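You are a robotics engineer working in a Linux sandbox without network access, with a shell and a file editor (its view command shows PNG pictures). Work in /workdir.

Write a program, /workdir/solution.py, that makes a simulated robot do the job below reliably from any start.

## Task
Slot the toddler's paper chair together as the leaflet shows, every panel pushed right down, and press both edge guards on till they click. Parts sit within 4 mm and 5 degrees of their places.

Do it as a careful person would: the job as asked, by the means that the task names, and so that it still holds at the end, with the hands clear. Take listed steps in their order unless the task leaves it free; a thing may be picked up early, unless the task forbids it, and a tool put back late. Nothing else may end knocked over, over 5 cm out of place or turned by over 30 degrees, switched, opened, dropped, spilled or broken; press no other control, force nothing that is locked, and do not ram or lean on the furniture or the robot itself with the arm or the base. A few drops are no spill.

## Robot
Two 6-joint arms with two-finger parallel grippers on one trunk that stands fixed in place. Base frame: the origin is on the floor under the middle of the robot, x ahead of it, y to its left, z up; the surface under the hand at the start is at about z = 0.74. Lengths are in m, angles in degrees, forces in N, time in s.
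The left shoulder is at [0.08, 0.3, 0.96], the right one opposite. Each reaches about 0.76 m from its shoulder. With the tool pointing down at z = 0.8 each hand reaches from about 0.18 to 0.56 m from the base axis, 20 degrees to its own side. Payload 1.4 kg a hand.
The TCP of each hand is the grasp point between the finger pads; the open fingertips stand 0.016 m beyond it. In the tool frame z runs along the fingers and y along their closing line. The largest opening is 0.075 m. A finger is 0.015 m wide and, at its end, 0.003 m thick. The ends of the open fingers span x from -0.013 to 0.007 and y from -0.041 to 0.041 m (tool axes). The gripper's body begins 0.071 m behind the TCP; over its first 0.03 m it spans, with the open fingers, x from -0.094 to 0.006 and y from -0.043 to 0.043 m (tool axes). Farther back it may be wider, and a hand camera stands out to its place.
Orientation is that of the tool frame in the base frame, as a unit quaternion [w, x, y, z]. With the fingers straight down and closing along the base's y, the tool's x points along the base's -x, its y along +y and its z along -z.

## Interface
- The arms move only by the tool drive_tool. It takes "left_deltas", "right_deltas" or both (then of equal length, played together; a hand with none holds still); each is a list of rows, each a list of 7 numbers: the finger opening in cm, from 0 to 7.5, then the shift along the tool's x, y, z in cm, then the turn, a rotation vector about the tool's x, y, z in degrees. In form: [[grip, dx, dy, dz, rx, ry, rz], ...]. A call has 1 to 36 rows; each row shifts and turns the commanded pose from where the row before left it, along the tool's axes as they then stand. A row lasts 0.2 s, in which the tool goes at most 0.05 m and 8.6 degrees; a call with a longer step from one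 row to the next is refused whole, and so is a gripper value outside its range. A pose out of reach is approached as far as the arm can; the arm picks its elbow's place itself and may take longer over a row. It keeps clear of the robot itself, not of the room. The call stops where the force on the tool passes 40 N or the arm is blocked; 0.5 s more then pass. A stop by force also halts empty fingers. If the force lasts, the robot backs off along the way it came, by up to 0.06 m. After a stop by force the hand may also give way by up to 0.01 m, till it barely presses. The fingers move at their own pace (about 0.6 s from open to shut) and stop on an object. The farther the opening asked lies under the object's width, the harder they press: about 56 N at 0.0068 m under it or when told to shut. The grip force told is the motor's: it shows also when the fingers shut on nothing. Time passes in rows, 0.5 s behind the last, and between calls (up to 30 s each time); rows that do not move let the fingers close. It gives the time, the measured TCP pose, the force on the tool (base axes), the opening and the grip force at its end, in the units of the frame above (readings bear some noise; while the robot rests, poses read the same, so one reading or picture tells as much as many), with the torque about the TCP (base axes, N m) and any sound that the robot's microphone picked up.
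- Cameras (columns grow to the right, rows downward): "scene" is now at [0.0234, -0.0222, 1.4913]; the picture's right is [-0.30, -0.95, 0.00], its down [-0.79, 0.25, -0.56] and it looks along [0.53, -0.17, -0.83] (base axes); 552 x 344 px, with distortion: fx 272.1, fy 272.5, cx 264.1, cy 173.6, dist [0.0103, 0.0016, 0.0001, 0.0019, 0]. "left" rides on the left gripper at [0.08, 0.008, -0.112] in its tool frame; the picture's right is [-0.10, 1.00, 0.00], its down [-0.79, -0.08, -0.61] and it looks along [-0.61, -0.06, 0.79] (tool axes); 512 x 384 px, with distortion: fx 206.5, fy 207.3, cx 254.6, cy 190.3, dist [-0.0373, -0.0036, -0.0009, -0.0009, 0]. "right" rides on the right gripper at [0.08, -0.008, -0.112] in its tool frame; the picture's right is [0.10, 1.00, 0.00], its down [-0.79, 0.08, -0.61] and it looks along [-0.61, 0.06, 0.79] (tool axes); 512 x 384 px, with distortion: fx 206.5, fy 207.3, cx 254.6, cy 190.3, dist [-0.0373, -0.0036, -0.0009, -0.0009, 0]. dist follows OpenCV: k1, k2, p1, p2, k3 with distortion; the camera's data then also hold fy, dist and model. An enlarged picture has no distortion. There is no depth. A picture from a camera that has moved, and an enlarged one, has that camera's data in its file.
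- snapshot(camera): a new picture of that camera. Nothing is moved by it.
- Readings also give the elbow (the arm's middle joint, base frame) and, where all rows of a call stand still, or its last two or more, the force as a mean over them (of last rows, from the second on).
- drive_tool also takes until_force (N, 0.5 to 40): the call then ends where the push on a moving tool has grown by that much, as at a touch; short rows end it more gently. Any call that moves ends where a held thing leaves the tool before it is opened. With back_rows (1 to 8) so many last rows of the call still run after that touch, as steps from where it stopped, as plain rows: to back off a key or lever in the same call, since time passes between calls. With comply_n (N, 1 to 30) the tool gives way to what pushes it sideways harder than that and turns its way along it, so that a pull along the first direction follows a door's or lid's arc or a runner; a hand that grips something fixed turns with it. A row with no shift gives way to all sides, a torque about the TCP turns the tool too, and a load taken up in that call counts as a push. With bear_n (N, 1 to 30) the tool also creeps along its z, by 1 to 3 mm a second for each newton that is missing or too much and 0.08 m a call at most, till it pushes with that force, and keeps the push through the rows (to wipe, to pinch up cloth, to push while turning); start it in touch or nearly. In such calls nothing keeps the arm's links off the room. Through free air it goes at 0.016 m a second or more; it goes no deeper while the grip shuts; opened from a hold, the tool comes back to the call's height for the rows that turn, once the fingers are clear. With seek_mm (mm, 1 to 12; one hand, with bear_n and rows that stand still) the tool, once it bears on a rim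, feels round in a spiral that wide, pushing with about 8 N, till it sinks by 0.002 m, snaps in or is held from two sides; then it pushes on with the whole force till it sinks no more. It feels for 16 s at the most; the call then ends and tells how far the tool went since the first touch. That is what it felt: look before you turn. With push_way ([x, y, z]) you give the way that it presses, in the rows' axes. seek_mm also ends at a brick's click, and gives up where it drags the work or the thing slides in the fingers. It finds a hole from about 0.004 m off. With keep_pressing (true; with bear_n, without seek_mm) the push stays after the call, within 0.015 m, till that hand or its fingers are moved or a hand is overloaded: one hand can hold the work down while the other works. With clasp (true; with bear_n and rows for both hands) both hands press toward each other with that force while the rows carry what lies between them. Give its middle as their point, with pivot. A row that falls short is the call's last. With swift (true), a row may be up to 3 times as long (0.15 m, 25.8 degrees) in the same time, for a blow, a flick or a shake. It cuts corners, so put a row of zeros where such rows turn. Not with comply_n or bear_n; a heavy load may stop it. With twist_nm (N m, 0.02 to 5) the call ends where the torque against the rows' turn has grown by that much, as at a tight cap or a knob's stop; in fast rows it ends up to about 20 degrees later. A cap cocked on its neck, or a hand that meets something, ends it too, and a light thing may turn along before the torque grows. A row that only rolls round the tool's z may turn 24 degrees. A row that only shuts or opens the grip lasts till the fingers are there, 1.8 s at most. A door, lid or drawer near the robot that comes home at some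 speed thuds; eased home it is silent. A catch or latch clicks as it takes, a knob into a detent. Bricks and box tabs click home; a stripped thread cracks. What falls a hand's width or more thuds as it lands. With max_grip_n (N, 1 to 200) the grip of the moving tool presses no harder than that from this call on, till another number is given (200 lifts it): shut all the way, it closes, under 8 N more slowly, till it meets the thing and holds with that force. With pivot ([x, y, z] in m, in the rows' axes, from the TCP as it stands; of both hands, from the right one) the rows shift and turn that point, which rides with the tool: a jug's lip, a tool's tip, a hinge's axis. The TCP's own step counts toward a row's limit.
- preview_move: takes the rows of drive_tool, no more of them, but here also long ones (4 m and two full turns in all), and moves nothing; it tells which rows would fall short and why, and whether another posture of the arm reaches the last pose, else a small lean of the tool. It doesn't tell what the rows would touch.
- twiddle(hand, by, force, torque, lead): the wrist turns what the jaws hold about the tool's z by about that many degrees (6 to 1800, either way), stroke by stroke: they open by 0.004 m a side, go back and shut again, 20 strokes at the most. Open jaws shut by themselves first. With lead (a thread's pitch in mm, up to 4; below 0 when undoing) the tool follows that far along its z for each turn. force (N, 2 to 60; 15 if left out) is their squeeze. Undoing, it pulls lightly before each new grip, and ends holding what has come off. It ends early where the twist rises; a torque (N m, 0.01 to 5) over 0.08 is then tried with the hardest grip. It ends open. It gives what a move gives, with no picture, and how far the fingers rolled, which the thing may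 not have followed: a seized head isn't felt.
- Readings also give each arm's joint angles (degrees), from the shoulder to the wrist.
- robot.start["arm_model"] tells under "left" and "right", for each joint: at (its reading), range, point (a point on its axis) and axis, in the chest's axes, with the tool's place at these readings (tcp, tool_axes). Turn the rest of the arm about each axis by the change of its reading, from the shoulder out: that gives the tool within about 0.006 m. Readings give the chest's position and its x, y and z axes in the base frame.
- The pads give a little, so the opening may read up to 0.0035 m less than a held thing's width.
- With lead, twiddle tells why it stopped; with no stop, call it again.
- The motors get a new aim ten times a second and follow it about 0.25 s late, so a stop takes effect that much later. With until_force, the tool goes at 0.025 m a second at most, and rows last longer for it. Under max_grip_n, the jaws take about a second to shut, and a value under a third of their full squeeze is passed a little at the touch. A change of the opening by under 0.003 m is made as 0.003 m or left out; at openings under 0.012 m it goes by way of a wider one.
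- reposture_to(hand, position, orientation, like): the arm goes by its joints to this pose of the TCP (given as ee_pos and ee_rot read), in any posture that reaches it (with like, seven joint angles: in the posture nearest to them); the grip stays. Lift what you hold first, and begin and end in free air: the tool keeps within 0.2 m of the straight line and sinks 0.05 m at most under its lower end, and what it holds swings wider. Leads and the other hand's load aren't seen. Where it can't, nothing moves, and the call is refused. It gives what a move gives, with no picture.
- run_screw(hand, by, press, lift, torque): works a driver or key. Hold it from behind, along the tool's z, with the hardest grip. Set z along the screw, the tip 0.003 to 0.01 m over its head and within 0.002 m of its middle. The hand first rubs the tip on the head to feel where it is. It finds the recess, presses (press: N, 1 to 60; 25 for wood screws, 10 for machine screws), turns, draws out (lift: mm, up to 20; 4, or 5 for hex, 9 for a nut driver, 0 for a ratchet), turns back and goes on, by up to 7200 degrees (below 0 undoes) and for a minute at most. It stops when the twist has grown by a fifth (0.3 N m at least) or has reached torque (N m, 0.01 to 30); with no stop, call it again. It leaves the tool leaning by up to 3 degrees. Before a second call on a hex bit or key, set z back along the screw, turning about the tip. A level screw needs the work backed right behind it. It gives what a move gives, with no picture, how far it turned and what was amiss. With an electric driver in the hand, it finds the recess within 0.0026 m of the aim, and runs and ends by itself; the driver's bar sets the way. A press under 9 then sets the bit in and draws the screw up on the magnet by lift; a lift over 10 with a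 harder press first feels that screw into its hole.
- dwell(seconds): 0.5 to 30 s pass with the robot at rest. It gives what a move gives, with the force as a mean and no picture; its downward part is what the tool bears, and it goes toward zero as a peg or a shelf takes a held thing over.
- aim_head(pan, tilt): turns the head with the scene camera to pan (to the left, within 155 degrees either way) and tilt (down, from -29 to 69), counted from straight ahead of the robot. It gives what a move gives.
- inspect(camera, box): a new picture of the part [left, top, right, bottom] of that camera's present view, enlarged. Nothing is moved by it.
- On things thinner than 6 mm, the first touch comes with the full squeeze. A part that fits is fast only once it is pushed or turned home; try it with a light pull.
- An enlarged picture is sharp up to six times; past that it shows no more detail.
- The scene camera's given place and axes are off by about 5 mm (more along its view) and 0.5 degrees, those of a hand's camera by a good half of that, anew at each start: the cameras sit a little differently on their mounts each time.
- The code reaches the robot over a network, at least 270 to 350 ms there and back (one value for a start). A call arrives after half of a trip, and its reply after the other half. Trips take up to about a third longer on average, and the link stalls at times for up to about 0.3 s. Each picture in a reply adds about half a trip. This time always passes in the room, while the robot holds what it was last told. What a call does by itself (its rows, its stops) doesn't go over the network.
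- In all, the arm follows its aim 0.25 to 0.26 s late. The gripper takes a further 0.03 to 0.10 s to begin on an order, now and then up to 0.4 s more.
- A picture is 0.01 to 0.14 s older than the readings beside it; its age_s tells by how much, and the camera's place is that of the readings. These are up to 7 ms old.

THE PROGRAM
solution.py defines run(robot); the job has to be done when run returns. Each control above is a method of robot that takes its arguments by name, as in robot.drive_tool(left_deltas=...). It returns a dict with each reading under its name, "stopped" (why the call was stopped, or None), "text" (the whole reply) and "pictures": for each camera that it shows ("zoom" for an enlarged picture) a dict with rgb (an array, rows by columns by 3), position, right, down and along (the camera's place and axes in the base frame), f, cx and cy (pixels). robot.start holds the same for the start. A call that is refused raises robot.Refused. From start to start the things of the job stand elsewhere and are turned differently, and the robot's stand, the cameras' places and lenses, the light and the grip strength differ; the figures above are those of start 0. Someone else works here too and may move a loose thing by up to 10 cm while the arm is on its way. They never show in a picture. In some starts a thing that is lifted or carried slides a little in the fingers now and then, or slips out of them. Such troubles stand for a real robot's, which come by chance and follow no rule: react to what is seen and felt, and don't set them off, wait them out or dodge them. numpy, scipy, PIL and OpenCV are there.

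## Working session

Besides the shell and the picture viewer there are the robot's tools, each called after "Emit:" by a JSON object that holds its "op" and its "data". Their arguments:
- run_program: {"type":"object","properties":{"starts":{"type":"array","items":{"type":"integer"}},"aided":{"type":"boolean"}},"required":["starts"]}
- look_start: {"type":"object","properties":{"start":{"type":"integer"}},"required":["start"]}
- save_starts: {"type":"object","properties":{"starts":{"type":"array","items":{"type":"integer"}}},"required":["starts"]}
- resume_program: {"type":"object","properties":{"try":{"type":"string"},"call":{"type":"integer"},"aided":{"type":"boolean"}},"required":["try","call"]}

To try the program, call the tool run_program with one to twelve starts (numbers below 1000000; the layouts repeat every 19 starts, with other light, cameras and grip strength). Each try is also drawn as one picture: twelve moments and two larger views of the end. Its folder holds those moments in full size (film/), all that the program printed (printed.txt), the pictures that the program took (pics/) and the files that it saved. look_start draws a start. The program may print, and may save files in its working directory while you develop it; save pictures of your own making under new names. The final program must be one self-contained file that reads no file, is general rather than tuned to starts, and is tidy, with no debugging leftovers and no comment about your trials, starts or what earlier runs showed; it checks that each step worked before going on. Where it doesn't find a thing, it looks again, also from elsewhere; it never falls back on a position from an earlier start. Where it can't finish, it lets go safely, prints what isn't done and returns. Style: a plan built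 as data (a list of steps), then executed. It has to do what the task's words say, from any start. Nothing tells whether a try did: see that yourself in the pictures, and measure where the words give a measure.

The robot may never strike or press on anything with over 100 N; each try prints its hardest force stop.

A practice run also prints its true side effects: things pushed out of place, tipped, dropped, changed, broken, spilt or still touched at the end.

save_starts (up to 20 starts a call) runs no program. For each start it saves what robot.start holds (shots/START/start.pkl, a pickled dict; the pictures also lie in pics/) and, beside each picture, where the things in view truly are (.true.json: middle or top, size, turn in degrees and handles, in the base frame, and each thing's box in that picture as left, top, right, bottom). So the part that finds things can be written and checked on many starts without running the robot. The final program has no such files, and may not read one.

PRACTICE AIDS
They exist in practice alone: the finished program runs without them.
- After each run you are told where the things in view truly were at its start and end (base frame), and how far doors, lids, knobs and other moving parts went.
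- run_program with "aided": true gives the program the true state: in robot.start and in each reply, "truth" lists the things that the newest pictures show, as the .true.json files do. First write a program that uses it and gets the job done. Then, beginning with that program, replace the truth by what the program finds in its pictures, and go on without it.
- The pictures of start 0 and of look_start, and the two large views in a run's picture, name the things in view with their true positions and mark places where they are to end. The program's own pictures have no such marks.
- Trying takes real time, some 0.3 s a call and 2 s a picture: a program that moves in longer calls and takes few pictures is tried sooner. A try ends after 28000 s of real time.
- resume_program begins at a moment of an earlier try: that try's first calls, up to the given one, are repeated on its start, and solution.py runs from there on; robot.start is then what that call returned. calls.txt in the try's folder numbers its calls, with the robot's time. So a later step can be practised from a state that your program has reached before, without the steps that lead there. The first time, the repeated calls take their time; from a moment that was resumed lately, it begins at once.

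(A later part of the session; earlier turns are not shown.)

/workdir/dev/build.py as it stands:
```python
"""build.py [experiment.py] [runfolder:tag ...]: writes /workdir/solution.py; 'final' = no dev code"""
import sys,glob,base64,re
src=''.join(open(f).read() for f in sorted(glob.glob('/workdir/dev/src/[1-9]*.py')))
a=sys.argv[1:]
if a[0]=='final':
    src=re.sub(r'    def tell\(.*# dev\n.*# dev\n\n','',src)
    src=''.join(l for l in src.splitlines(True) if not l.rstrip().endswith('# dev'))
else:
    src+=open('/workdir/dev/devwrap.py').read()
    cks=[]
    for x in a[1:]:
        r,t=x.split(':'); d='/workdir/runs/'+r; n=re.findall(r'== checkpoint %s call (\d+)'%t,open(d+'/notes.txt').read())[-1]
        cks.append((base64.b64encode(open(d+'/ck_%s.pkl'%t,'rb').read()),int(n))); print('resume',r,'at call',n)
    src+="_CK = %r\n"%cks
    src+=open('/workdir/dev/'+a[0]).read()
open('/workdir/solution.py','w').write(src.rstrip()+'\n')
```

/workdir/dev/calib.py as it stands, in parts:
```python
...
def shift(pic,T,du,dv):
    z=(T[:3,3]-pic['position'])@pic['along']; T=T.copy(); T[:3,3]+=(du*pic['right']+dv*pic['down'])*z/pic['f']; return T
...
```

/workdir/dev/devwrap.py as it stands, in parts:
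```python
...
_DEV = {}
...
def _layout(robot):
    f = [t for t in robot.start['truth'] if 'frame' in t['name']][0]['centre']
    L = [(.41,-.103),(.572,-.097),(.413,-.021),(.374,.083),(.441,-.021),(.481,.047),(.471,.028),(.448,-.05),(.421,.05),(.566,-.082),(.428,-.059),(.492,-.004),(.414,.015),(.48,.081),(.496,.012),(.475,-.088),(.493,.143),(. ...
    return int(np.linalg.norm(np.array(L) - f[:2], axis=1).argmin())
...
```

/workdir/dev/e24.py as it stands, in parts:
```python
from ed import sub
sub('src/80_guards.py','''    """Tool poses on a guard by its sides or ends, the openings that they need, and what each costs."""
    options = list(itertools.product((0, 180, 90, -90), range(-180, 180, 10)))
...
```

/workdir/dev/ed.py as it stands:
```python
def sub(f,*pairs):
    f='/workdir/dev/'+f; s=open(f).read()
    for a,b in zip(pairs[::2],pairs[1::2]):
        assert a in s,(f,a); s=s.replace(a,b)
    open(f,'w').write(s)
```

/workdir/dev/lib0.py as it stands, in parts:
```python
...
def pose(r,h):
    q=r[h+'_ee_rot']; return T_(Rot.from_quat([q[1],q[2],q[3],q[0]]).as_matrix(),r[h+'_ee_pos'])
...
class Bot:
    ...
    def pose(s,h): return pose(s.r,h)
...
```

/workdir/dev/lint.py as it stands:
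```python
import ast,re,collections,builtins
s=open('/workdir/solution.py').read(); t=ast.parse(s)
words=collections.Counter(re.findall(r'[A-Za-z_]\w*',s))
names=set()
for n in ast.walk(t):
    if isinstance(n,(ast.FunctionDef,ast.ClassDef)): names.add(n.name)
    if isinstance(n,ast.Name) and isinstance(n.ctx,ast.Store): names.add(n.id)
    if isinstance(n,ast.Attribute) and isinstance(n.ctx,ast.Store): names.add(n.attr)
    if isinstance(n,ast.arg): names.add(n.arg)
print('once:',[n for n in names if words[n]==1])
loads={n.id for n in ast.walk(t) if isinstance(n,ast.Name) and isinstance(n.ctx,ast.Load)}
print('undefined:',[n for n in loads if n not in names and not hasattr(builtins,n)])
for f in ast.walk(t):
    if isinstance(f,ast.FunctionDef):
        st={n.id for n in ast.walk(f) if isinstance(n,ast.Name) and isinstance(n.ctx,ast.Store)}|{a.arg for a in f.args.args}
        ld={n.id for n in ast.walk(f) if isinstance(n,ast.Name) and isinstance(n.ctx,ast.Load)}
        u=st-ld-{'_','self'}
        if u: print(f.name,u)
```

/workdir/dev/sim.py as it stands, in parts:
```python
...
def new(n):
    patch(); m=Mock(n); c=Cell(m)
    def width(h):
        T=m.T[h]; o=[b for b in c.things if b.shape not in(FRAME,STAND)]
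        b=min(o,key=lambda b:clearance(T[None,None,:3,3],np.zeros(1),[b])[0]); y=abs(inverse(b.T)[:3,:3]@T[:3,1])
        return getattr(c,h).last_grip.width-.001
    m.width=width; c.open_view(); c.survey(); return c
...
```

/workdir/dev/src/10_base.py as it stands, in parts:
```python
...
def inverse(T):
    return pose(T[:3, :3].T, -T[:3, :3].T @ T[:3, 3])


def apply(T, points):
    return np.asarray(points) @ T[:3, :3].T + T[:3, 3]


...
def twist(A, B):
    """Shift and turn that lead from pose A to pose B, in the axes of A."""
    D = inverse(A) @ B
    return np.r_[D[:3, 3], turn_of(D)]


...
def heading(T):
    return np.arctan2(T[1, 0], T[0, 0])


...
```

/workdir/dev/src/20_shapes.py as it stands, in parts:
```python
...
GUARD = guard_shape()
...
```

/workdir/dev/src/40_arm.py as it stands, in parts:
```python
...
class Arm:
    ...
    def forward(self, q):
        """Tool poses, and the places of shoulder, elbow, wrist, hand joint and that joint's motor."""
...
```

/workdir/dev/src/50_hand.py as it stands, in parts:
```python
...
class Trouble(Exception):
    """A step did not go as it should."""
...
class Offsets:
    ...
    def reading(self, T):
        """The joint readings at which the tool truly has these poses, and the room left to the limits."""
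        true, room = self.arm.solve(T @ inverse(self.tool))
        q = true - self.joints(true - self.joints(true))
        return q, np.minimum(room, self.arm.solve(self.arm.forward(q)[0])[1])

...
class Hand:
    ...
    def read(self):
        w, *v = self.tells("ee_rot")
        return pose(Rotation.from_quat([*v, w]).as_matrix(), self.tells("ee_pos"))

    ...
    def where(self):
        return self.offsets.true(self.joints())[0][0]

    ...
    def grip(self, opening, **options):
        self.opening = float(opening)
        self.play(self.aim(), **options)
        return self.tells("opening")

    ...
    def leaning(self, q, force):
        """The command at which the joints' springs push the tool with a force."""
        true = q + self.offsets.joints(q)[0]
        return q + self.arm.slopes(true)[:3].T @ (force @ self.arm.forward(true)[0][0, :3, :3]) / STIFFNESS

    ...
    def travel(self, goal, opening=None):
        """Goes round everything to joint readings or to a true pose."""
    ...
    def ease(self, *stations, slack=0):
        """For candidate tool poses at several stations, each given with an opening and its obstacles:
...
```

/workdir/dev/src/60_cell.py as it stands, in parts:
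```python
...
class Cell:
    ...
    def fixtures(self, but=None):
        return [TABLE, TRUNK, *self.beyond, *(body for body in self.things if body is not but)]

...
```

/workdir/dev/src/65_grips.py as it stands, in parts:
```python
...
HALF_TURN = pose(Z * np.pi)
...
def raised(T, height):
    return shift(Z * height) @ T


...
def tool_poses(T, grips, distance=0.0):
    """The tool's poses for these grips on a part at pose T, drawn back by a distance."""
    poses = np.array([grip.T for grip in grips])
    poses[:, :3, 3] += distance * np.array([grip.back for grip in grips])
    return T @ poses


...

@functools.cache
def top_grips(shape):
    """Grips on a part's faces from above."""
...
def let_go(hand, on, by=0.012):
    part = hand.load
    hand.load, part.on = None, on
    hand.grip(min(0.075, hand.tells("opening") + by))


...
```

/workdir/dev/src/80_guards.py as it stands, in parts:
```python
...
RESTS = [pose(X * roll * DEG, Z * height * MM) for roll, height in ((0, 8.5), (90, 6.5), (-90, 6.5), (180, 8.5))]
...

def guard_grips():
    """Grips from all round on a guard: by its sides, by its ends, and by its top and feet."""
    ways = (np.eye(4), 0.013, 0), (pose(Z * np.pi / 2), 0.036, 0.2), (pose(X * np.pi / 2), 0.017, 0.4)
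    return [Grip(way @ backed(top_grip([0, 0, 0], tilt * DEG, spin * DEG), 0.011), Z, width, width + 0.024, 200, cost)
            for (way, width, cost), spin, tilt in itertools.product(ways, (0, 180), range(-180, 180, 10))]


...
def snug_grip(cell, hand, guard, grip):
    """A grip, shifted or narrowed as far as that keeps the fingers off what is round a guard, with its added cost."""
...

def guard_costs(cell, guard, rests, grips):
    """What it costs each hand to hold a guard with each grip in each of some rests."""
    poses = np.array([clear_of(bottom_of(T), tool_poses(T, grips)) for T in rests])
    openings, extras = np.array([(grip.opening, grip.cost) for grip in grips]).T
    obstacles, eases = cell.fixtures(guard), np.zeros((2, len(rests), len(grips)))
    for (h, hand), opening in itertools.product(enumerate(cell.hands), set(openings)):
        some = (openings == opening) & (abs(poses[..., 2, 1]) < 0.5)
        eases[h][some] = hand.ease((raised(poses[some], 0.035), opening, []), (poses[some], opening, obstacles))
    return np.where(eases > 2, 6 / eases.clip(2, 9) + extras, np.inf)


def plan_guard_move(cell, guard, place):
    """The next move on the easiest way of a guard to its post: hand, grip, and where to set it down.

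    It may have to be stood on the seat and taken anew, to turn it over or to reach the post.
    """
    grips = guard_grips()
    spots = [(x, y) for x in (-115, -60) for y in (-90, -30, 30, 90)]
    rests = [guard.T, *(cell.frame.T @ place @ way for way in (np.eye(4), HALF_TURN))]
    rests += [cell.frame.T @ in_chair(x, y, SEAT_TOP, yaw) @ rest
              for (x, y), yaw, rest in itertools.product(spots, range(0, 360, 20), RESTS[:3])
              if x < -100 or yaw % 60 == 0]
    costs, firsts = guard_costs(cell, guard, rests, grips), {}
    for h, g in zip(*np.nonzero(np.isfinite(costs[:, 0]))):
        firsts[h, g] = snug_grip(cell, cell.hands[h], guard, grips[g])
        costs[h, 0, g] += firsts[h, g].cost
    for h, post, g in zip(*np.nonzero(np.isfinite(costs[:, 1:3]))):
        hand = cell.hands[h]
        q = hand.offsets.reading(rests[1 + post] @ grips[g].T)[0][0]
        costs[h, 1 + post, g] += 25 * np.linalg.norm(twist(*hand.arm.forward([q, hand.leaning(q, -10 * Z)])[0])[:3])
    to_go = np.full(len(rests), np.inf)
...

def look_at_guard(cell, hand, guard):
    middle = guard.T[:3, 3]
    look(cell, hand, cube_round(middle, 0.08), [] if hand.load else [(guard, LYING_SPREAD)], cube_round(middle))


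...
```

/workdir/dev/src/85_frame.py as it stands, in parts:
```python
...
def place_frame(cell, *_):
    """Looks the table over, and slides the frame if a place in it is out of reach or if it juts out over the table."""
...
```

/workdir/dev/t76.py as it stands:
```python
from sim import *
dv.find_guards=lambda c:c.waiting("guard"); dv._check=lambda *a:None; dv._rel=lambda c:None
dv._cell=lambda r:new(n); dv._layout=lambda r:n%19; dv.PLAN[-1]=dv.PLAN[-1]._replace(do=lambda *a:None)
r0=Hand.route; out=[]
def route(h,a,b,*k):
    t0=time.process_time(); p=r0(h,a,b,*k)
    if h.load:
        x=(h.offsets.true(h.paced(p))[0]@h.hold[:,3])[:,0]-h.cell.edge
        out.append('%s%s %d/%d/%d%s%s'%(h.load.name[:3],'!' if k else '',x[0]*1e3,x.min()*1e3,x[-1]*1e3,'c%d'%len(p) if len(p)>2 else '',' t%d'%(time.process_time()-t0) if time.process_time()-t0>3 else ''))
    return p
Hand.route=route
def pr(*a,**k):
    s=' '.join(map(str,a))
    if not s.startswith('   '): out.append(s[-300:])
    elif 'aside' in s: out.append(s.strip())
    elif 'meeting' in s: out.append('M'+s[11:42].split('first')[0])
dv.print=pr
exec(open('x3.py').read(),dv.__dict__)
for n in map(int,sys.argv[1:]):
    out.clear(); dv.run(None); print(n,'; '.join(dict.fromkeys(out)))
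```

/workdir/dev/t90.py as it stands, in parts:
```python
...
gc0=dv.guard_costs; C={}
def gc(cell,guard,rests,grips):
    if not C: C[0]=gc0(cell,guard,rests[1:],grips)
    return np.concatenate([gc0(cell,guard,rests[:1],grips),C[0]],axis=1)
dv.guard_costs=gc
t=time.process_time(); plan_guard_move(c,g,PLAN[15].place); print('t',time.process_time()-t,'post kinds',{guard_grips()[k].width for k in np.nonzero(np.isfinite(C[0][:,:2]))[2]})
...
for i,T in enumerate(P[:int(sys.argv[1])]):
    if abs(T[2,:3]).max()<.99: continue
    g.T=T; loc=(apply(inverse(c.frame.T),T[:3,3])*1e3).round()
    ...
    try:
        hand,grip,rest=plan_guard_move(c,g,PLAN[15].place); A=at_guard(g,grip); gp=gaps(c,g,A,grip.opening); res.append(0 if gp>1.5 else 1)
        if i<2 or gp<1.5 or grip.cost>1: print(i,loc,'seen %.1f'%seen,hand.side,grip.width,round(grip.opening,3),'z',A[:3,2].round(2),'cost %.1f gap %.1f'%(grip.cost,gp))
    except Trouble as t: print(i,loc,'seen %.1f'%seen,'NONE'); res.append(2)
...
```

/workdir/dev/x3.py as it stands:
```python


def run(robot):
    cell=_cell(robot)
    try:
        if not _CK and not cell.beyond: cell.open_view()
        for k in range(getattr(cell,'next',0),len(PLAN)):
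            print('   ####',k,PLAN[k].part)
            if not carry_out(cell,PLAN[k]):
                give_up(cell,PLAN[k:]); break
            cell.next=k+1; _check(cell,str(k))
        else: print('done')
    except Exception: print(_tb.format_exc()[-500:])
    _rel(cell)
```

```bash
cd /workdir/dev; cat > e25.py <<'E'
from ed import sub
sub('src/80_guards.py','''def guard_costs(cell, guard, rests, grips):
    """What it costs each hand to hold a guard with each grip in each of some rests."""''','''def guard_costs(cell, guard, rests, grips, slack=0):
    """What it costs each hand to hold a guard with each grip in each of some rests; slack (mm) lets it brush things."""''',
'''        eases[h][some] = hand.ease((raised(poses[some], 0.035), opening, []), (poses[some], opening, obstacles))
''','''        eases[h][some] = hand.ease((raised(poses[some], 0.035), opening, []), (poses[some], opening, obstacles),
                                   slack=slack)
''',
'''def plan_guard_move(''','''def first_grips(cell, guard, grips):
    """For each hand and grip: what it costs to pick a guard up where it lies, and the grip as it is best made there."""
    costs, snug = np.minimum(*(guard_costs(cell, guard, [guard.T], grips, slack)[:, 0] + slack / 2
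                               for slack in (0, 14))), {}
    for h, g in zip(*np.nonzero(np.isfinite(costs))):
        snug[h, g] = snug_grip(cell, cell.hands[h], guard, grips[g])
        costs[h, g] += snug[h, g].cost
    return costs, snug


def plan_guard_move(''',
'''    rests = [guard.T, *(cell.frame.T @ place @ way for way in (np.eye(4), HALF_TURN))]
''','''    rests = [cell.frame.T @ place @ way for way in (np.eye(4), HALF_TURN)]
''',
'''              for (x, y), yaw, rest in itertools.product(spots, range(0, 360, 20), RESTS[:3])
              if x < -100 or yaw % 60 == 0]
''','''              for (x, y), yaw, rest in itertools.product(spots, range(0, 360, 20), RESTS)
              if (x < -100 and rest is not RESTS[3]) or yaw % 60 == 0]
''')
s=open('src/80_guards.py').read()
a=s.index('    costs, firsts = guard_costs(cell, guard, rests, grips), {}'); b=s.index('def look_at_guard')
s=s[:a]+'''    costs = guard_costs(cell, guard, rests, grips)
    for h, post, g in zip(*np.nonzero(np.isfinite(costs[:, :2]))):
        hand = cell.hands[h]
        q = hand.offsets.reading(rests[post] @ grips[g].T)[0][0]
        costs[h, post, g] += 25 * np.linalg.norm(twist(*hand.arm.forward([q, hand.leaning(q, -10 * Z)])[0])[:3])
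    onward = costs + np.where(np.arange(len(rests)) < 2, 0, np.inf)[:, None]
    for _ in range(3):
        to_go = (costs + onward.min(1, keepdims=True) + 1).min((0, 2))
        onward[:, 2:] = (costs + to_go[:, None])[:, 2:]
    if guard.on:
        h, g = cell.hands.index(guard.on), np.argmax([np.trace((guard.on.hold @ grip.T)[:3, :3]) for grip in grips])
        firsts, snug = np.zeros((2, len(grips))), {}
        onward[:, :2] += 9  # after a mishap a new grip is safer
    else:
        firsts, snug = first_grips(cell, guard, grips)
        h, g = np.unravel_index((firsts + onward.min(1)).argmin(), firsts.shape)
    rest = onward[h, :, g].argmin()
    if not np.isfinite(firsts[h, g] + onward[h, rest, g]):
        raise Trouble("no way is found to bring a guard to its post")
    return cell.hands[h], snug.get((h, g)), inverse(cell.frame.T) @ rests[rest]


'''+s[b:]
open('src/80_guards.py','w').write(s)
E
python3 e25.py; python3 - <<'E'
s=open('/workdir/dev/t90.py').read()
a=s.index('def gc('); b=s.index('dv.guard_costs=gc')
s=s[:a]+'''def gc(cell,guard,rests,grips,slack=0):
    if len(rests)==1: return gc0(cell,guard,rests,grips,slack)
    if not C: C[0]=gc0(cell,guard,rests,grips)
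    return C[0].copy()
'''+s[b:]
s=s.replace("    if abs(T[2,:3]).max()<.99: continue","    if abs(T[2,:3]).max()<.99 or T[0,3]<.21: continue").replace("gp<1.5 or","gp<0.5 or").replace("gp>1.5 else","gp>0.5 else")
open('/workdir/dev/t90.py','w').write(s)
E
time python3 t90.py 200
```

```text
t 18.125079525 post kinds {0.013}
0 [-74. 307.  15.] seen 1.0 left 0.036 0.06 z [ 0.5   0.03 -0.87] cost 0.2 gap 2.2
1 [-74. 307.  15.] seen 1.0 left 0.036 0.06 z [ 0.5   0.03 -0.87] cost 0.2 gap 2.2
33 [-119.  168.    6.] seen 1.0 left 0.036 0.06 z [-0.07 -0.76 -0.64] cost 5.4 gap 10.8
37 [-97. 152.   6.] seen 0.4 NONE
42 [ 26. 163.   8.] seen 0.0 left 0.013 0.037 z [ 0.59 -0.48 -0.64] cost 13.3 gap -4.6
46 [-160.  155.    6.] seen 1.0 left 0.017 0.03 z [-0.26 -0.23 -0.94] cost 4.7 gap 1.8
58 [-127.  148.    6.] seen 1.0 left 0.017 0.041 z [-0.13 -0.63 -0.77] cost 10.6 gap 7.2
62 [-28. 164.   8.] seen 0.0 left 0.013 0.037 z [-0.45 -0.22 -0.87] cost 10.1 gap -4.4
83 [-51. 145.   6.] seen 0.0 left 0.017 0.041 z [-0.06 -0.64 -0.77] cost 10.6 gap 4.6
93 [-156.   85.    6.] seen 1.0 left 0.036 0.06 z [ 0.05 -0.64 -0.77] cost 11.3 gap -11.3
112 [-136.  160.    6.] seen 1.0 left 0.036 0.06 z [ 0.07 -0.76 -0.64] cost 5.4 gap 10.2
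117 [-39. 138.   8.] seen 0.0 NONE
122 [-103.  171.    8.] seen 0.9 left 0.036 0.06 z [-0.15 -0.48 -0.87] cost 10.6 gap -10.6
123 [-79. 162.   6.] seen 0.0 left 0.036 0.049 z [-0.26 -0.72 -0.64] cost 8.9 gap 3.0
124 [-171.   13.    6.] seen 1.0 NONE
126 [-152.  143.    6.] seen 1.0 left 0.017 0.041 z [-0.03 -0.5  -0.87] cost 7.1 gap 15.3
127 [-97. 270.  15.] seen 1.0 left 0.036 0.06 z [-0.14  0.11 -0.98] cost 1.1 gap -1.1
135 [-59. 133.   6.] seen 0.0 left 0.036 0.06 z [ 0.06 -0.76 -0.64] cost 13.8 gap -8.3
141 [-73. 194.  17.] seen 0.7 left 0.013 0.037 z [-0.06 -0.64 -0.77] cost 6.8 gap -6.4
150 [-84. 139.   8.] seen 0.0 NONE
155 [-175.   -7.    6.] seen 1.0 right 0.017 0.03 z [ 0.26  0.72 -0.64] cost 5.1 gap 6.5
164 [-157.  135.    6.] seen 1.0 NONE
174 [-114.  160.    6.] seen 1.0 left 0.036 0.06 z [-0.05 -0.76 -0.64] cost 6.0 gap 7.2
188 [-100.  134.    6.] seen 0.0 left 0.036 0.06 z [-0.06 -0.76 -0.64] cost 13.3 gap -2.5
189 [-163.   36.    6.] seen 1.0 NONE
191 [-140.  151.    6.] seen 1.0 left 0.036 0.06 z [ 0.25 -0.72 -0.64] cost 5.4 gap 8.5
193 [-102.  166.    8.] seen 0.8 left 0.036 0.049 z [-0.42 -0.28 -0.87] cost 8.4 gap -6.8
[167   9   6]
real	1m48.303s
user	1m46.929s
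sys	0m1.368s
```

```bash
cd /workdir/dev; cat x3.py > x7.py; cat >> x7.py <<'E'

_take0, _drops = take_guard, {}
def take_guard(cell, hand, guard, grip):
    _take0(cell, hand, guard, grip)
    L = _DEV.setdefault('L', _layout(cell.robot)); second = any(b.on is cell.frame and b.shape is GUARD for b in cell.things)
    at = {(0, False): apply(cell.stand.T, [-.03, -.03, .035]), (0, True): apply(cell.frame.T, [-.125, .172, .13]),
          (12, True): apply(cell.stand.T, [-.032, -.015, .03])}.get((L, second))
    if at is None or second in _drops or hand is not cell.left or L == 12 and _DEV.get('slip'): return
    _drops[second] = 1
    T = shift(at - guard.T[:3, 3]) @ hand.where()
    if L == 12: T = shift(at) @ pose(Z * (heading(cell.stand.T) + np.pi / 2 - heading(guard.T) + np.pi / 2) % np.pi * Z - Z * np.pi / 2) @ shift(-at) @ T
    for up in np.arange(0, .2, .01):
        if hand.ease((raised(T, up)[None], .04, cell.fixtures(guard)))[0] > 6: break
    hand.travel(raised(T, up)); let_go(hand, None, .02)
    raise Trouble('TEST drop from %s' % (at + Z * up).round(3))
_pr1 = print
def print(*a, **k):
    if 'guard slipped' in str(a[0] if a else ''): _DEV['slip'] = 1
    _pr1(*a, **k)
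E
sed -e "s/x3.py/x7.py/" t76.py > t92.py; sed -i "s/^exec(open('x7.py').read(),dv.__dict__)/exec(open('x7.py').read(),dv.__dict__); dv.print=pr/" t92.py; (python3 t92.py 0 > o1.txt 2>&1 &); python3 t92.py 12 > o2.txt 2>&1; sleep 30; cat o1.txt o2.txt
```

```text
0 frame: too many values to unpack (expected 2); Not done: frame, rear bar, frame, front bar, right rib, middle rib, left rib, channel, channel, channel, channel, green slat, yellow slat, red slat, guard, guard, whole chair
12 frame: too many values to unpack (expected 2); Not done: frame, rear bar, frame, front bar, right rib, middle rib, left rib, channel, channel, channel, channel, green slat, yellow slat, red slat, guard, guard, whole chair
```

```bash
cd /workdir/dev; cat src/85_frame.py; grep -ho "^def [a-z_]*" src/*.py | sort | uniq -d; python3 - <<'E' 2>&1 | tail -8
from sim import *
c=new(0); place_frame(c,None,None)
E
```

```text
# ---------------------------------------------------------------- pulling the frame within reach

FOOTPRINT = np.array([(x, y, 5) for x in np.linspace(-148, 148, 16) for y in (-SIDE_Y - 3, SIDE_Y + 3)]) * MM


def step_ease(cell, step):
    """How easily a step can be done with the frame where it is now."""
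    if step.do is put_guard_on:
        grips, widths = guard_grips()
        poses = cell.frame.T @ step.place @ grips[widths < 0.02]
        stations = (raised(poses, 0.03), 0.03, []), (poses, 0.03, cell.fixtures())
        return max(hand.ease(*stations).max() for hand in cell.hands)
    parts = cell.waiting(step.part)
    if step.do is slot_slat:
        return plan_edge_grips(cell, parts[0], step.place)[0]
    things = cell.things
    part = sorted(parts, key=lambda part: part.T[1, 3])[-1 if step.place[0, 3] < -0.1 else 0]
    cell.things = [b for b in things if b is part or not b.on]
    ease = plan_top_grip(cell, getattr(cell, KINDS[part.shape].side), part, step.place)[0]
    cell.things = things
    return ease


def best_frame_pose(cell, steps):
    """The nearest pose with a free way to it at which the frame is in easy reach for all steps and well on the table.

    Returns None if that is where it stands.
    """
    home, steps, chair = cell.frame.T, list(steps), cell.group(cell.frame)
    neighbours = [b for b in cell.fixtures() if b is not TABLE and b not in chair]
    outline = np.vstack([FOOTPRINT, FOOTPRINT + Z * 0.035, *(apply(inverse(home), b.corners()) for b in chair[1:])])

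    def gap(poses):
        return clearance(carried(poses, outline), np.zeros(len(outline)), neighbours)

    moves = np.array(list(itertools.product(range(-195, 91, 15), range(-45, 46, 15), [0], [0], [0], range(-28, 29, 4))))
    ways = np.array([[moved(home, move * spread(share, share)) for move in moves] for share in (0.3, 0.65, 1)])
    overhang = cell.edge - carried(ways[-1], FOOTPRINT)[..., 0].min(1)
    overhang -= 0.02 if chair[1:] else 0.085  # the empty frame has its weight at the back
    costs = np.hypot(moves[:, 0], moves[:, 1]) / 40 + abs(moves[:, 5]) / 12 + moves.any(1) + overhang.clip(0) / 0.014
    free = np.min([gap(poses) for poses in ways], axis=0) >= min(0.014, gap(home[None])[0] - 2 * MM)
    best = -np.inf, None
    for k in sorted(np.flatnonzero(free), key=costs.item):
        merit = 10 - costs[k]
        for step in steps[:]:
            if merit <= best[0]:
                break
            cell.put(cell.frame, ways[-1, k])
            ease = step_ease(cell, step) - costs[k] + 2 * (not moves[k].any())
            if ease < merit:
                merit = ease
                steps.sort(key=lambda other: other is not step)
        if merit > best[0]:
            best = merit, ways[-1, k] if moves[k].any() else None
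    cell.put(cell.frame, home)
    print("   frame", round(best[0], 1), best[1] is not None and (twist(home, best[1]) * [1e3, 1e3, 1e3, 57, 57, 57]).round())  # dev
    return best[1]


def drag_frame(cell, goal):
    """Takes the frame by the top edge of a side and slides it over the table."""
    options = list(itertools.product((-58.5, -8.5), range(-20, 61, 10), (0, 180)))
    choices = []
    for hand in cell.hands:
        grips = np.array([top_grip(np.array([x, hand.arm.sign * SIDE_Y, SEAT - 8]) * MM, tilt * DEG, spin * DEG)
                          for x, tilt, spin in options])
        others = [body for body in cell.fixtures() if body not in cell.group(cell.frame)]
        ease = hand.ease((raised(cell.frame.T @ grips, 0.075), 0.026, []),
                         (cell.frame.T @ grips, 0.026, cell.fixtures()), (goal @ grips, 0.026, others))
        choices += [(e - abs(tilt - 20) / 20 + x / 50, hand, grip)
                    for e, grip, (x, tilt, _) in zip(ease, grips, options)]
    _, hand, grip = max(choices, key=lambda choice: choice[0])
    cell.make_way(hand)
    get_bearings(cell, hand, cell.frame)
    start = cell.frame.T
    grasp(cell, hand, cell.frame, Grip(grip, Z, 0.006, 0.026, 200, 0))
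    hand.straight(goal @ inverse(start) @ hand.offsets.true(hand.aim())[0][0], until_force=20)
    hand.grip(0.026)
    cell.put(cell.frame, goal)
    hand.straight(raised(hand.where(), 0.05))
    hand.park()
    cell.survey()


def place_frame(cell, *_):
    """Looks the table over, and slides the frame if a place in it is out of reach or if it juts out over the table."""
    if not cell.beyond:
        cell.survey()
    for _ in range(3):
        goal = best_frame_pose(cell, [s for s in PLAN if s.place is not None and not cell.placed(s.part, s.place)])
        if goal is None:
            return
        drag_frame(cell, goal)
        print("   dragged", (twist(goal, cell.frame.T) * [1e3, 1e3, 1e3, 57, 57, 57]).round())  # dev


    goal = best_frame_pose(cell, [s for s in PLAN if s.place is not None and not cell.placed(s.part, s.place)])
  File "/workdir/dev/src/85_frame.py", line 49, in best_frame_pose
    ease = step_ease(cell, step) - costs[k] + 2 * (not moves[k].any())
           ~~~~~~~~~^^^^^^^^^^^^
  File "/workdir/dev/src/85_frame.py", line 9, in step_ease
    grips, widths = guard_grips()
    ^^^^^^^^^^^^^
ValueError: too many values to unpack (expected 2)
```

```bash
cd /workdir/dev; python3 - <<'E'
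from ed import sub
sub('src/85_frame.py','''        grips, widths = guard_grips()
        poses = cell.frame.T @ step.place @ grips[widths < 0.02]
''','''        poses = tool_poses(cell.frame.T @ step.place, [grip for grip in guard_grips() if grip.width < 0.015])
''')
sub('src/80_guards.py','def guard_grips():','@functools.cache\ndef guard_grips():')
E
(python3 t92.py 0 > o1.txt 2>&1 &); python3 t92.py 12 > o2.txt 2>&1; sleep 40; cat o1.txt o2.txt
```

```text
0 rea 222/166/240c8; fro 210/90/90c5; rig 251/125/166c5; mid 257/165/165c4; lef 258/147/164c6; cha 213/90/90c5; cha 211/140/140c6; cha 207/156/190c6; cha 204/190/240c8; Mleft 0 -15 [0.34 0.   1.  ] fir; gre 239/155/155c6; gre 160/160/282c7; Mleft 0 -75 [0.38 0.   1.  ] fir; yel 224/126/195c7; yel 202/202/304c8 t4; red 237/195/195c5; red 207/207/326c5; gua 110/110/190; guard: TEST drop from [0.374 0.189 0.775]; gua 188/150/150c7; gua 164/164/332c4; gua 97/80/80; guard: TEST drop from [0.265 0.079 0.87 ]; gua 86/86/93c3; gua 98/98/328c5; done
12 rea 199/164/261c8; fro 204/111/111c5; rig 235/183/185c8; mid 235/160/186c7; lef 245/180/187c7; cha 172/111/111c6; cha 212/137/161c7; cha 217/209/211c5; cha 217/132/261c4; Mleft 0 -30 [0.34 0.   1.  ] fir; gre 212/155/155c5; gre 166/166/303c6; Mleft 0 -15 [0.34 0.   1.06] fir; yel 217/156/156c4; yel 162/162/325c6; Mleft 0 -60 [0.38 0.06 1.  ] fir; red 213/158/195c7; red 208/208/347c7; gua 90/90/113c7; gua 127/127/349c3; gua 82/82/168c3; guard: TEST drop from [0.352 0.322 0.77 ]; gua 172/116/116c5; gua 126/126/353c4; done
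```

```bash
cd /workdir/dev; python3 build.py final; python3 lint.py; awk 'length>120' /workdir/solution.py | head; python3 build.py x7.py; cp -r src src_024
```

```text
once: ['run']
undefined: ['Rotation', 'np', 'trouble', 'collections', 'cv2', 'contextlib', 'block_diag', 'itertools', 'refusal', 'functools']
look_at_seat {'place'}
press_down {'place'}
```

Emit:
{"op": "run_program", "data": {"starts": [169,170,164,152], "aided": true}}

```text
start 169: the program ran to its end; ended at 1110 s after 727 calls; force stops 0; side effects: none; picture: runs/024_start169/film.png
truly, at the start (base frame, m): toddler chair frame middle [0.444, 0.027, 0.912], turned -75.0 degrees; slotted cross bar middle [0.383, 0.307, 0.794], turned 2.0 degrees; slotted cross bar middle [0.384, 0.273, 0.794], turned 2.0 degrees; seat rib middle [0.419, 0.41, 0.784], turned 2.0 degrees; seat rib middle [0.42, 0.376, 0.784], turned 2.0 degrees; seat rib middle [0.422, 0.342, 0.784], turned 2.0 degrees; back slat middle [0.376, 0.476, 0.775], turned 2.0 degrees; back slat middle [0.378, 0.442, 0.775], turned 2.0 degrees; back slat middle [0.375, 0.51, 0.775], turned 2.0 degrees; seat channel middle [0.407, -0.203, 0.775], turned -7.0 degrees; seat channel middle [0.398, -0.274, 0.775], turned -7.0 degrees; seat channel middle [0.39, -0.346, 0.775], turned -7.0 degrees; seat channel middle [0.381, -0.417, 0.775], turned -7.0 degrees; edge guard middle [0.268, 0.398, 0.755], turned -91.0 degrees; edge guard middle [0.243, 0.339, 0.755], turned 10.0 degrees; seat board middle [0.394, -0.31, 0.744], turned -97.0 degrees
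truly, at the end (base frame, m): toddler chair frame middle [0.416, 0.024, 0.912], turned -79.0 degrees; seat rib middle [0.372, 0.077, 0.859], turned 11.0 degrees; seat rib middle [0.383, 0.017, 0.859], turned 10.0 degrees; seat rib middle [0.394, -0.041, 0.859], turned 11.0 degrees; back slat middle [0.497, 0.039, 0.936], turned -79.0 degrees; back slat middle [0.518, 0.043, 0.99], turned -79.0 degrees; back slat middle [0.54, 0.047, 1.044], turned -79.0 degrees; seat channel middle [0.31, 0.003, 0.874], turned 101.0 degrees; seat channel middle [0.359, 0.012, 0.874], turned 101.0 degrees; seat channel middle [0.407, 0.022, 0.874], turned 101.0 degrees; seat channel middle [0.456, 0.031, 0.874], turned 100.0 degrees; edge guard middle [0.523, 0.166, 1.081], turned 101.0 degrees; edge guard middle [0.567, -0.07, 1.081], turned 101.0 degrees; panel stand middle [0.38, 0.391, 0.752], turned -88.0 degrees; orange t-shirt middle [0.521, 0.768, 0.776], its own corners (two of the hem, then the upper outer ends) [[0.525, 0.689, 0.745], [0.517, 0.761, 0.745], [0.619, 0.817, 0.745], [0.444, 0.713, 0.745]], the middle of its top edge [0.543, 0.852, 0.749], 20% lying open; seat board middle [0.394, -0.31, 0.744], turned -97.0 degrees
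channel: the channel is not where it was
done
TRUE in place 12 worst 1.9 ; off: []

start 170: the program ran to its end; ended at 1257 s after 768 calls; force stops 0; side effects: none; picture: runs/024_start170/film.png
truly, at the start (base frame, m): toddler chair frame middle [0.431, 0.017, 0.912], turned -96.0 degrees; slotted cross bar middle [0.461, 0.235, 0.794], turned -1.0 degrees; slotted cross bar middle [0.46, 0.201, 0.794], turned -1.0 degrees; seat rib middle [0.504, 0.336, 0.784], turned -1.0 degrees; seat rib middle [0.503, 0.302, 0.784], turned -1.0 degrees; seat rib middle [0.502, 0.268, 0.784], turned -1.0 degrees; back slat middle [0.465, 0.405, 0.775], turned -1.0 degrees; back slat middle [0.464, 0.371, 0.775], turned -1.0 degrees; back slat middle [0.466, 0.439, 0.775], turned -1.0 degrees; seat channel middle [0.461, -0.22, 0.775], turned -4.0 degrees; seat channel middle [0.456, -0.292, 0.775], turned -4.0 degrees; seat channel middle [0.45, -0.363, 0.775], turned -4.0 degrees; seat channel middle [0.394, -0.434, 0.775], turned 175.0 degrees; edge guard middle [0.344, 0.336, 0.757], turned -91.0 degrees; edge guard middle [0.329, 0.297, 0.755], turned 82.0 degrees; seat board middle [0.453, -0.328, 0.744], turned -94.0 degrees
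truly, at the end (base frame, m): toddler chair frame middle [0.412, 0.015, 0.912], turned -89.0 degrees; seat rib middle [0.377, 0.075, 0.859], turned 1.0 degrees; seat rib middle [0.378, 0.015, 0.859], turned 1.0 degrees; seat rib middle [0.379, -0.045, 0.859], turned 1.0 degrees; back slat middle [0.495, 0.016, 0.936], turned -89.0 degrees; back slat middle [0.516, 0.017, 0.99], turned -89.0 degrees; back slat middle [0.538, 0.017, 1.044], turned -89.0 degrees; seat channel middle [0.303, 0.014, 0.874], turned 91.0 degrees; seat channel middle [0.353, 0.015, 0.874], turned 91.0 degrees; seat channel middle [0.403, 0.016, 0.874], turned 91.0 degrees; seat channel middle [0.453, 0.015, 0.874], turned -89.0 degrees; edge guard middle [0.541, 0.138, 1.081], turned -89.0 degrees; edge guard middle [0.546, -0.102, 1.081], turned 91.0 degrees; orange t-shirt middle [0.571, 0.718, 0.776], its own corners (two of the hem, then the upper outer ends) [[0.575, 0.639, 0.745], [0.567, 0.711, 0.745], [0.669, 0.767, 0.745], [0.494, 0.663, 0.745]], the middle of its top edge [0.593, 0.802, 0.749], 20% lying open
guard: the guard is not where it was
guard: the guard is not where it was
done
TRUE in place 12 worst 1.5 ; off: []

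start 164: the program ran to its end; ended at 1160 s after 752 calls; force stops 0; side effects: none; picture: runs/024_start164/film.png
truly, at the start (base frame, m): toddler chair frame middle [0.414, 0.015, 0.912], turned -99.0 degrees; slotted cross bar middle [0.381, 0.25, 0.794], turned -3.0 degrees; slotted cross bar middle [0.379, 0.216, 0.794], turned -3.0 degrees; seat rib middle [0.426, 0.35, 0.784], turned -3.0 degrees; seat rib middle [0.424, 0.316, 0.784], turned -3.0 degrees; seat rib middle [0.423, 0.282, 0.784], turned -3.0 degrees; back slat middle [0.389, 0.419, 0.775], turned -3.0 degrees; back slat middle [0.387, 0.385, 0.775], turned -3.0 degrees; back slat middle [0.39, 0.453, 0.775], turned -3.0 degrees; seat channel middle [0.346, -0.188, 0.771], turned -6.0 degrees; seat channel middle [0.399, -0.301, 0.775], turned 2.0 degrees; seat channel middle [0.401, -0.373, 0.775], turned 2.0 degrees; seat channel middle [0.403, -0.445, 0.775], turned 2.0 degrees; edge guard middle [0.266, 0.353, 0.757], turned -93.0 degrees; edge guard middle [0.263, 0.305, 0.757], turned -93.0 degrees; panel stand middle [0.385, 0.334, 0.752], turned -93.0 degrees
truly, at the end (base frame, m): toddler chair frame middle [0.414, 0.014, 0.912], turned -92.0 degrees; seat rib middle [0.383, 0.074, 0.859], turned -2.0 degrees; seat rib middle [0.381, 0.015, 0.859], turned -2.0 degrees; seat rib middle [0.379, -0.045, 0.859], turned -2.0 degrees; back slat middle [0.497, 0.011, 0.936], turned -92.0 degrees; back slat middle [0.519, 0.01, 0.99], turned -92.0 degrees; back slat middle [0.541, 0.009, 1.044], turned -92.0 degrees; seat channel middle [0.307, 0.018, 0.874], turned 88.0 degrees; seat channel middle [0.355, 0.015, 0.874], turned 88.0 degrees; seat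 channel middle [0.405, 0.014, 0.874], turned 88.0 degrees; seat channel middle [0.455, 0.012, 0.874], turned 88.0 degrees; edge guard middle [0.549, 0.129, 1.081], turned 88.0 degrees; edge guard middle [0.542, -0.111, 1.081], turned -92.0 degrees; panel stand middle [0.385, 0.334, 0.752], turned -93.0 degrees; orange t-shirt middle [0.521, 0.718, 0.776], its own corners (two of the hem, then the upper outer ends) [[0.525, 0.639, 0.745], [0.517, 0.711, 0.745], [0.619, 0.767, 0.745], [0.444, 0.663, 0.745]], the middle of its top edge [0.543, 0.802, 0.749], 20% lying open; garment tub middle [0.53, 0.715, 0.782], turned 0.0 degrees
guard: TEST drop from [0.356 0.319 0.769]
done
TRUE in place 12 worst 1.5 ; off: []

start 152: the program ran to its end; ended at 1389 s after 832 calls; force stops 0; side effects: none; picture: runs/024_start152/film.png
truly, at the start (base frame, m): toddler chair frame middle [0.41, -0.103, 0.912], turned -81.0 degrees; slotted cross bar middle [0.401, 0.132, 0.794], turned -4.0 degrees; slotted cross bar middle [0.398, 0.098, 0.794], turned -4.0 degrees; seat rib middle [0.449, 0.231, 0.784], turned -4.0 degrees; seat rib middle [0.446, 0.197, 0.784], turned -4.0 degrees; seat rib middle [0.443, 0.163, 0.784], turned -4.0 degrees; back slat middle [0.414, 0.302, 0.775], turned -4.0 degrees; back slat middle [0.411, 0.268, 0.775], turned -4.0 degrees; back slat middle [0.417, 0.336, 0.775], turned -4.0 degrees; seat channel middle [0.406, -0.315, 0.775], turned -5.0 degrees; seat channel middle [0.4, -0.387, 0.775], turned -5.0 degrees; seat channel middle [0.393, -0.458, 0.775], turned -5.0 degrees; seat channel middle [0.386, -0.53, 0.775], turned -5.0 degrees; edge guard middle [0.277, 0.244, 0.755], turned 25.0 degrees; edge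 guard middle [0.278, 0.171, 0.755], turned -66.0 degrees; panel stand middle [0.408, 0.217, 0.752], turned -94.0 degrees
truly, at the end (base frame, m): toddler chair frame middle [0.405, -0.094, 0.912], turned -85.0 degrees; slotted cross bar middle [0.297, -0.104, 0.849], turned -85.0 degrees; slotted cross bar middle [0.447, -0.089, 0.849], turned -85.0 degrees; seat rib middle [0.366, -0.037, 0.859], turned 6.0 degrees; seat rib middle [0.371, -0.097, 0.859], turned 6.0 degrees; seat rib middle [0.377, -0.157, 0.859], turned 5.0 degrees; back slat middle [0.487, -0.087, 0.936], turned -85.0 degrees; back slat middle [0.51, -0.085, 0.99], turned -85.0 degrees; back slat middle [0.531, -0.081, 1.044], turned 95.0 degrees; seat channel middle [0.298, -0.105, 0.874], turned 95.0 degrees; seat channel middle [0.347, -0.1, 0.874], turned 95.0 degrees; seat channel middle [0.397, -0.095, 0.874], turned 95.0 degrees; seat channel middle [0.446, -0.09, 0.874], turned 95.0 degrees; edge guard middle [0.547, -0.201, 1.081], turned 95.0 degrees; edge guard middle [0.368, 0.206, 0.765], turned 111.0 degrees; seat board middle [0.396, -0.422, 0.744], turned -95.0 degrees
red slat: the red slat slipped out of the left hand
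red slat: the right arm finds no clear way
guard: TEST drop from [0.373 0.188 0.775]
guard: the guard is not found
guard: the guard is not found
guard: the guard is not found
Not done: guard, whole chair
TRUE in place 13 worst 2.1 ; off: [' guard [-11 302  25] 16 151']
```

```bash
cd /workdir; ls runs | tail -12; ls runs/024_start170 | head -30; wc -l dev/src/*.py
```

```text
023_start152
023_start155
023_start157
023_start159
023_start163
023_start164
023_start169
023_start170
024_start152
024_start164
024_start169
024_start170
calls.txt
ck_0.pkl
ck_1.pkl
ck_10.pkl
ck_11.pkl
ck_12.pkl
ck_13.pkl
ck_14.pkl
ck_15.pkl
ck_16.pkl
ck_2.pkl
ck_3.pkl
ck_4.pkl
ck_5.pkl
ck_6.pkl
ck_7.pkl
ck_8.pkl
ck_9.pkl
film
film.png
log.pkl
notes.txt
obs014.pkl
obs017.pkl
obs020.pkl
obs028.pkl
obs044.pkl
obs048.pkl
obs054.pkl
obs057.pkl
    74 dev/src/10_base.py
   131 dev/src/20_shapes.py
   342 dev/src/30_vision.py
   164 dev/src/40_arm.py
   146 dev/src/45_fallen.py
   353 dev/src/50_hand.py
   333 dev/src/60_cell.py
   325 dev/src/65_grips.py
   233 dev/src/70_panels.py
   128 dev/src/75_slats.py
   346 dev/src/80_guards.py
    95 dev/src/85_frame.py
   124 dev/src/90_run.py
  2794 total
```

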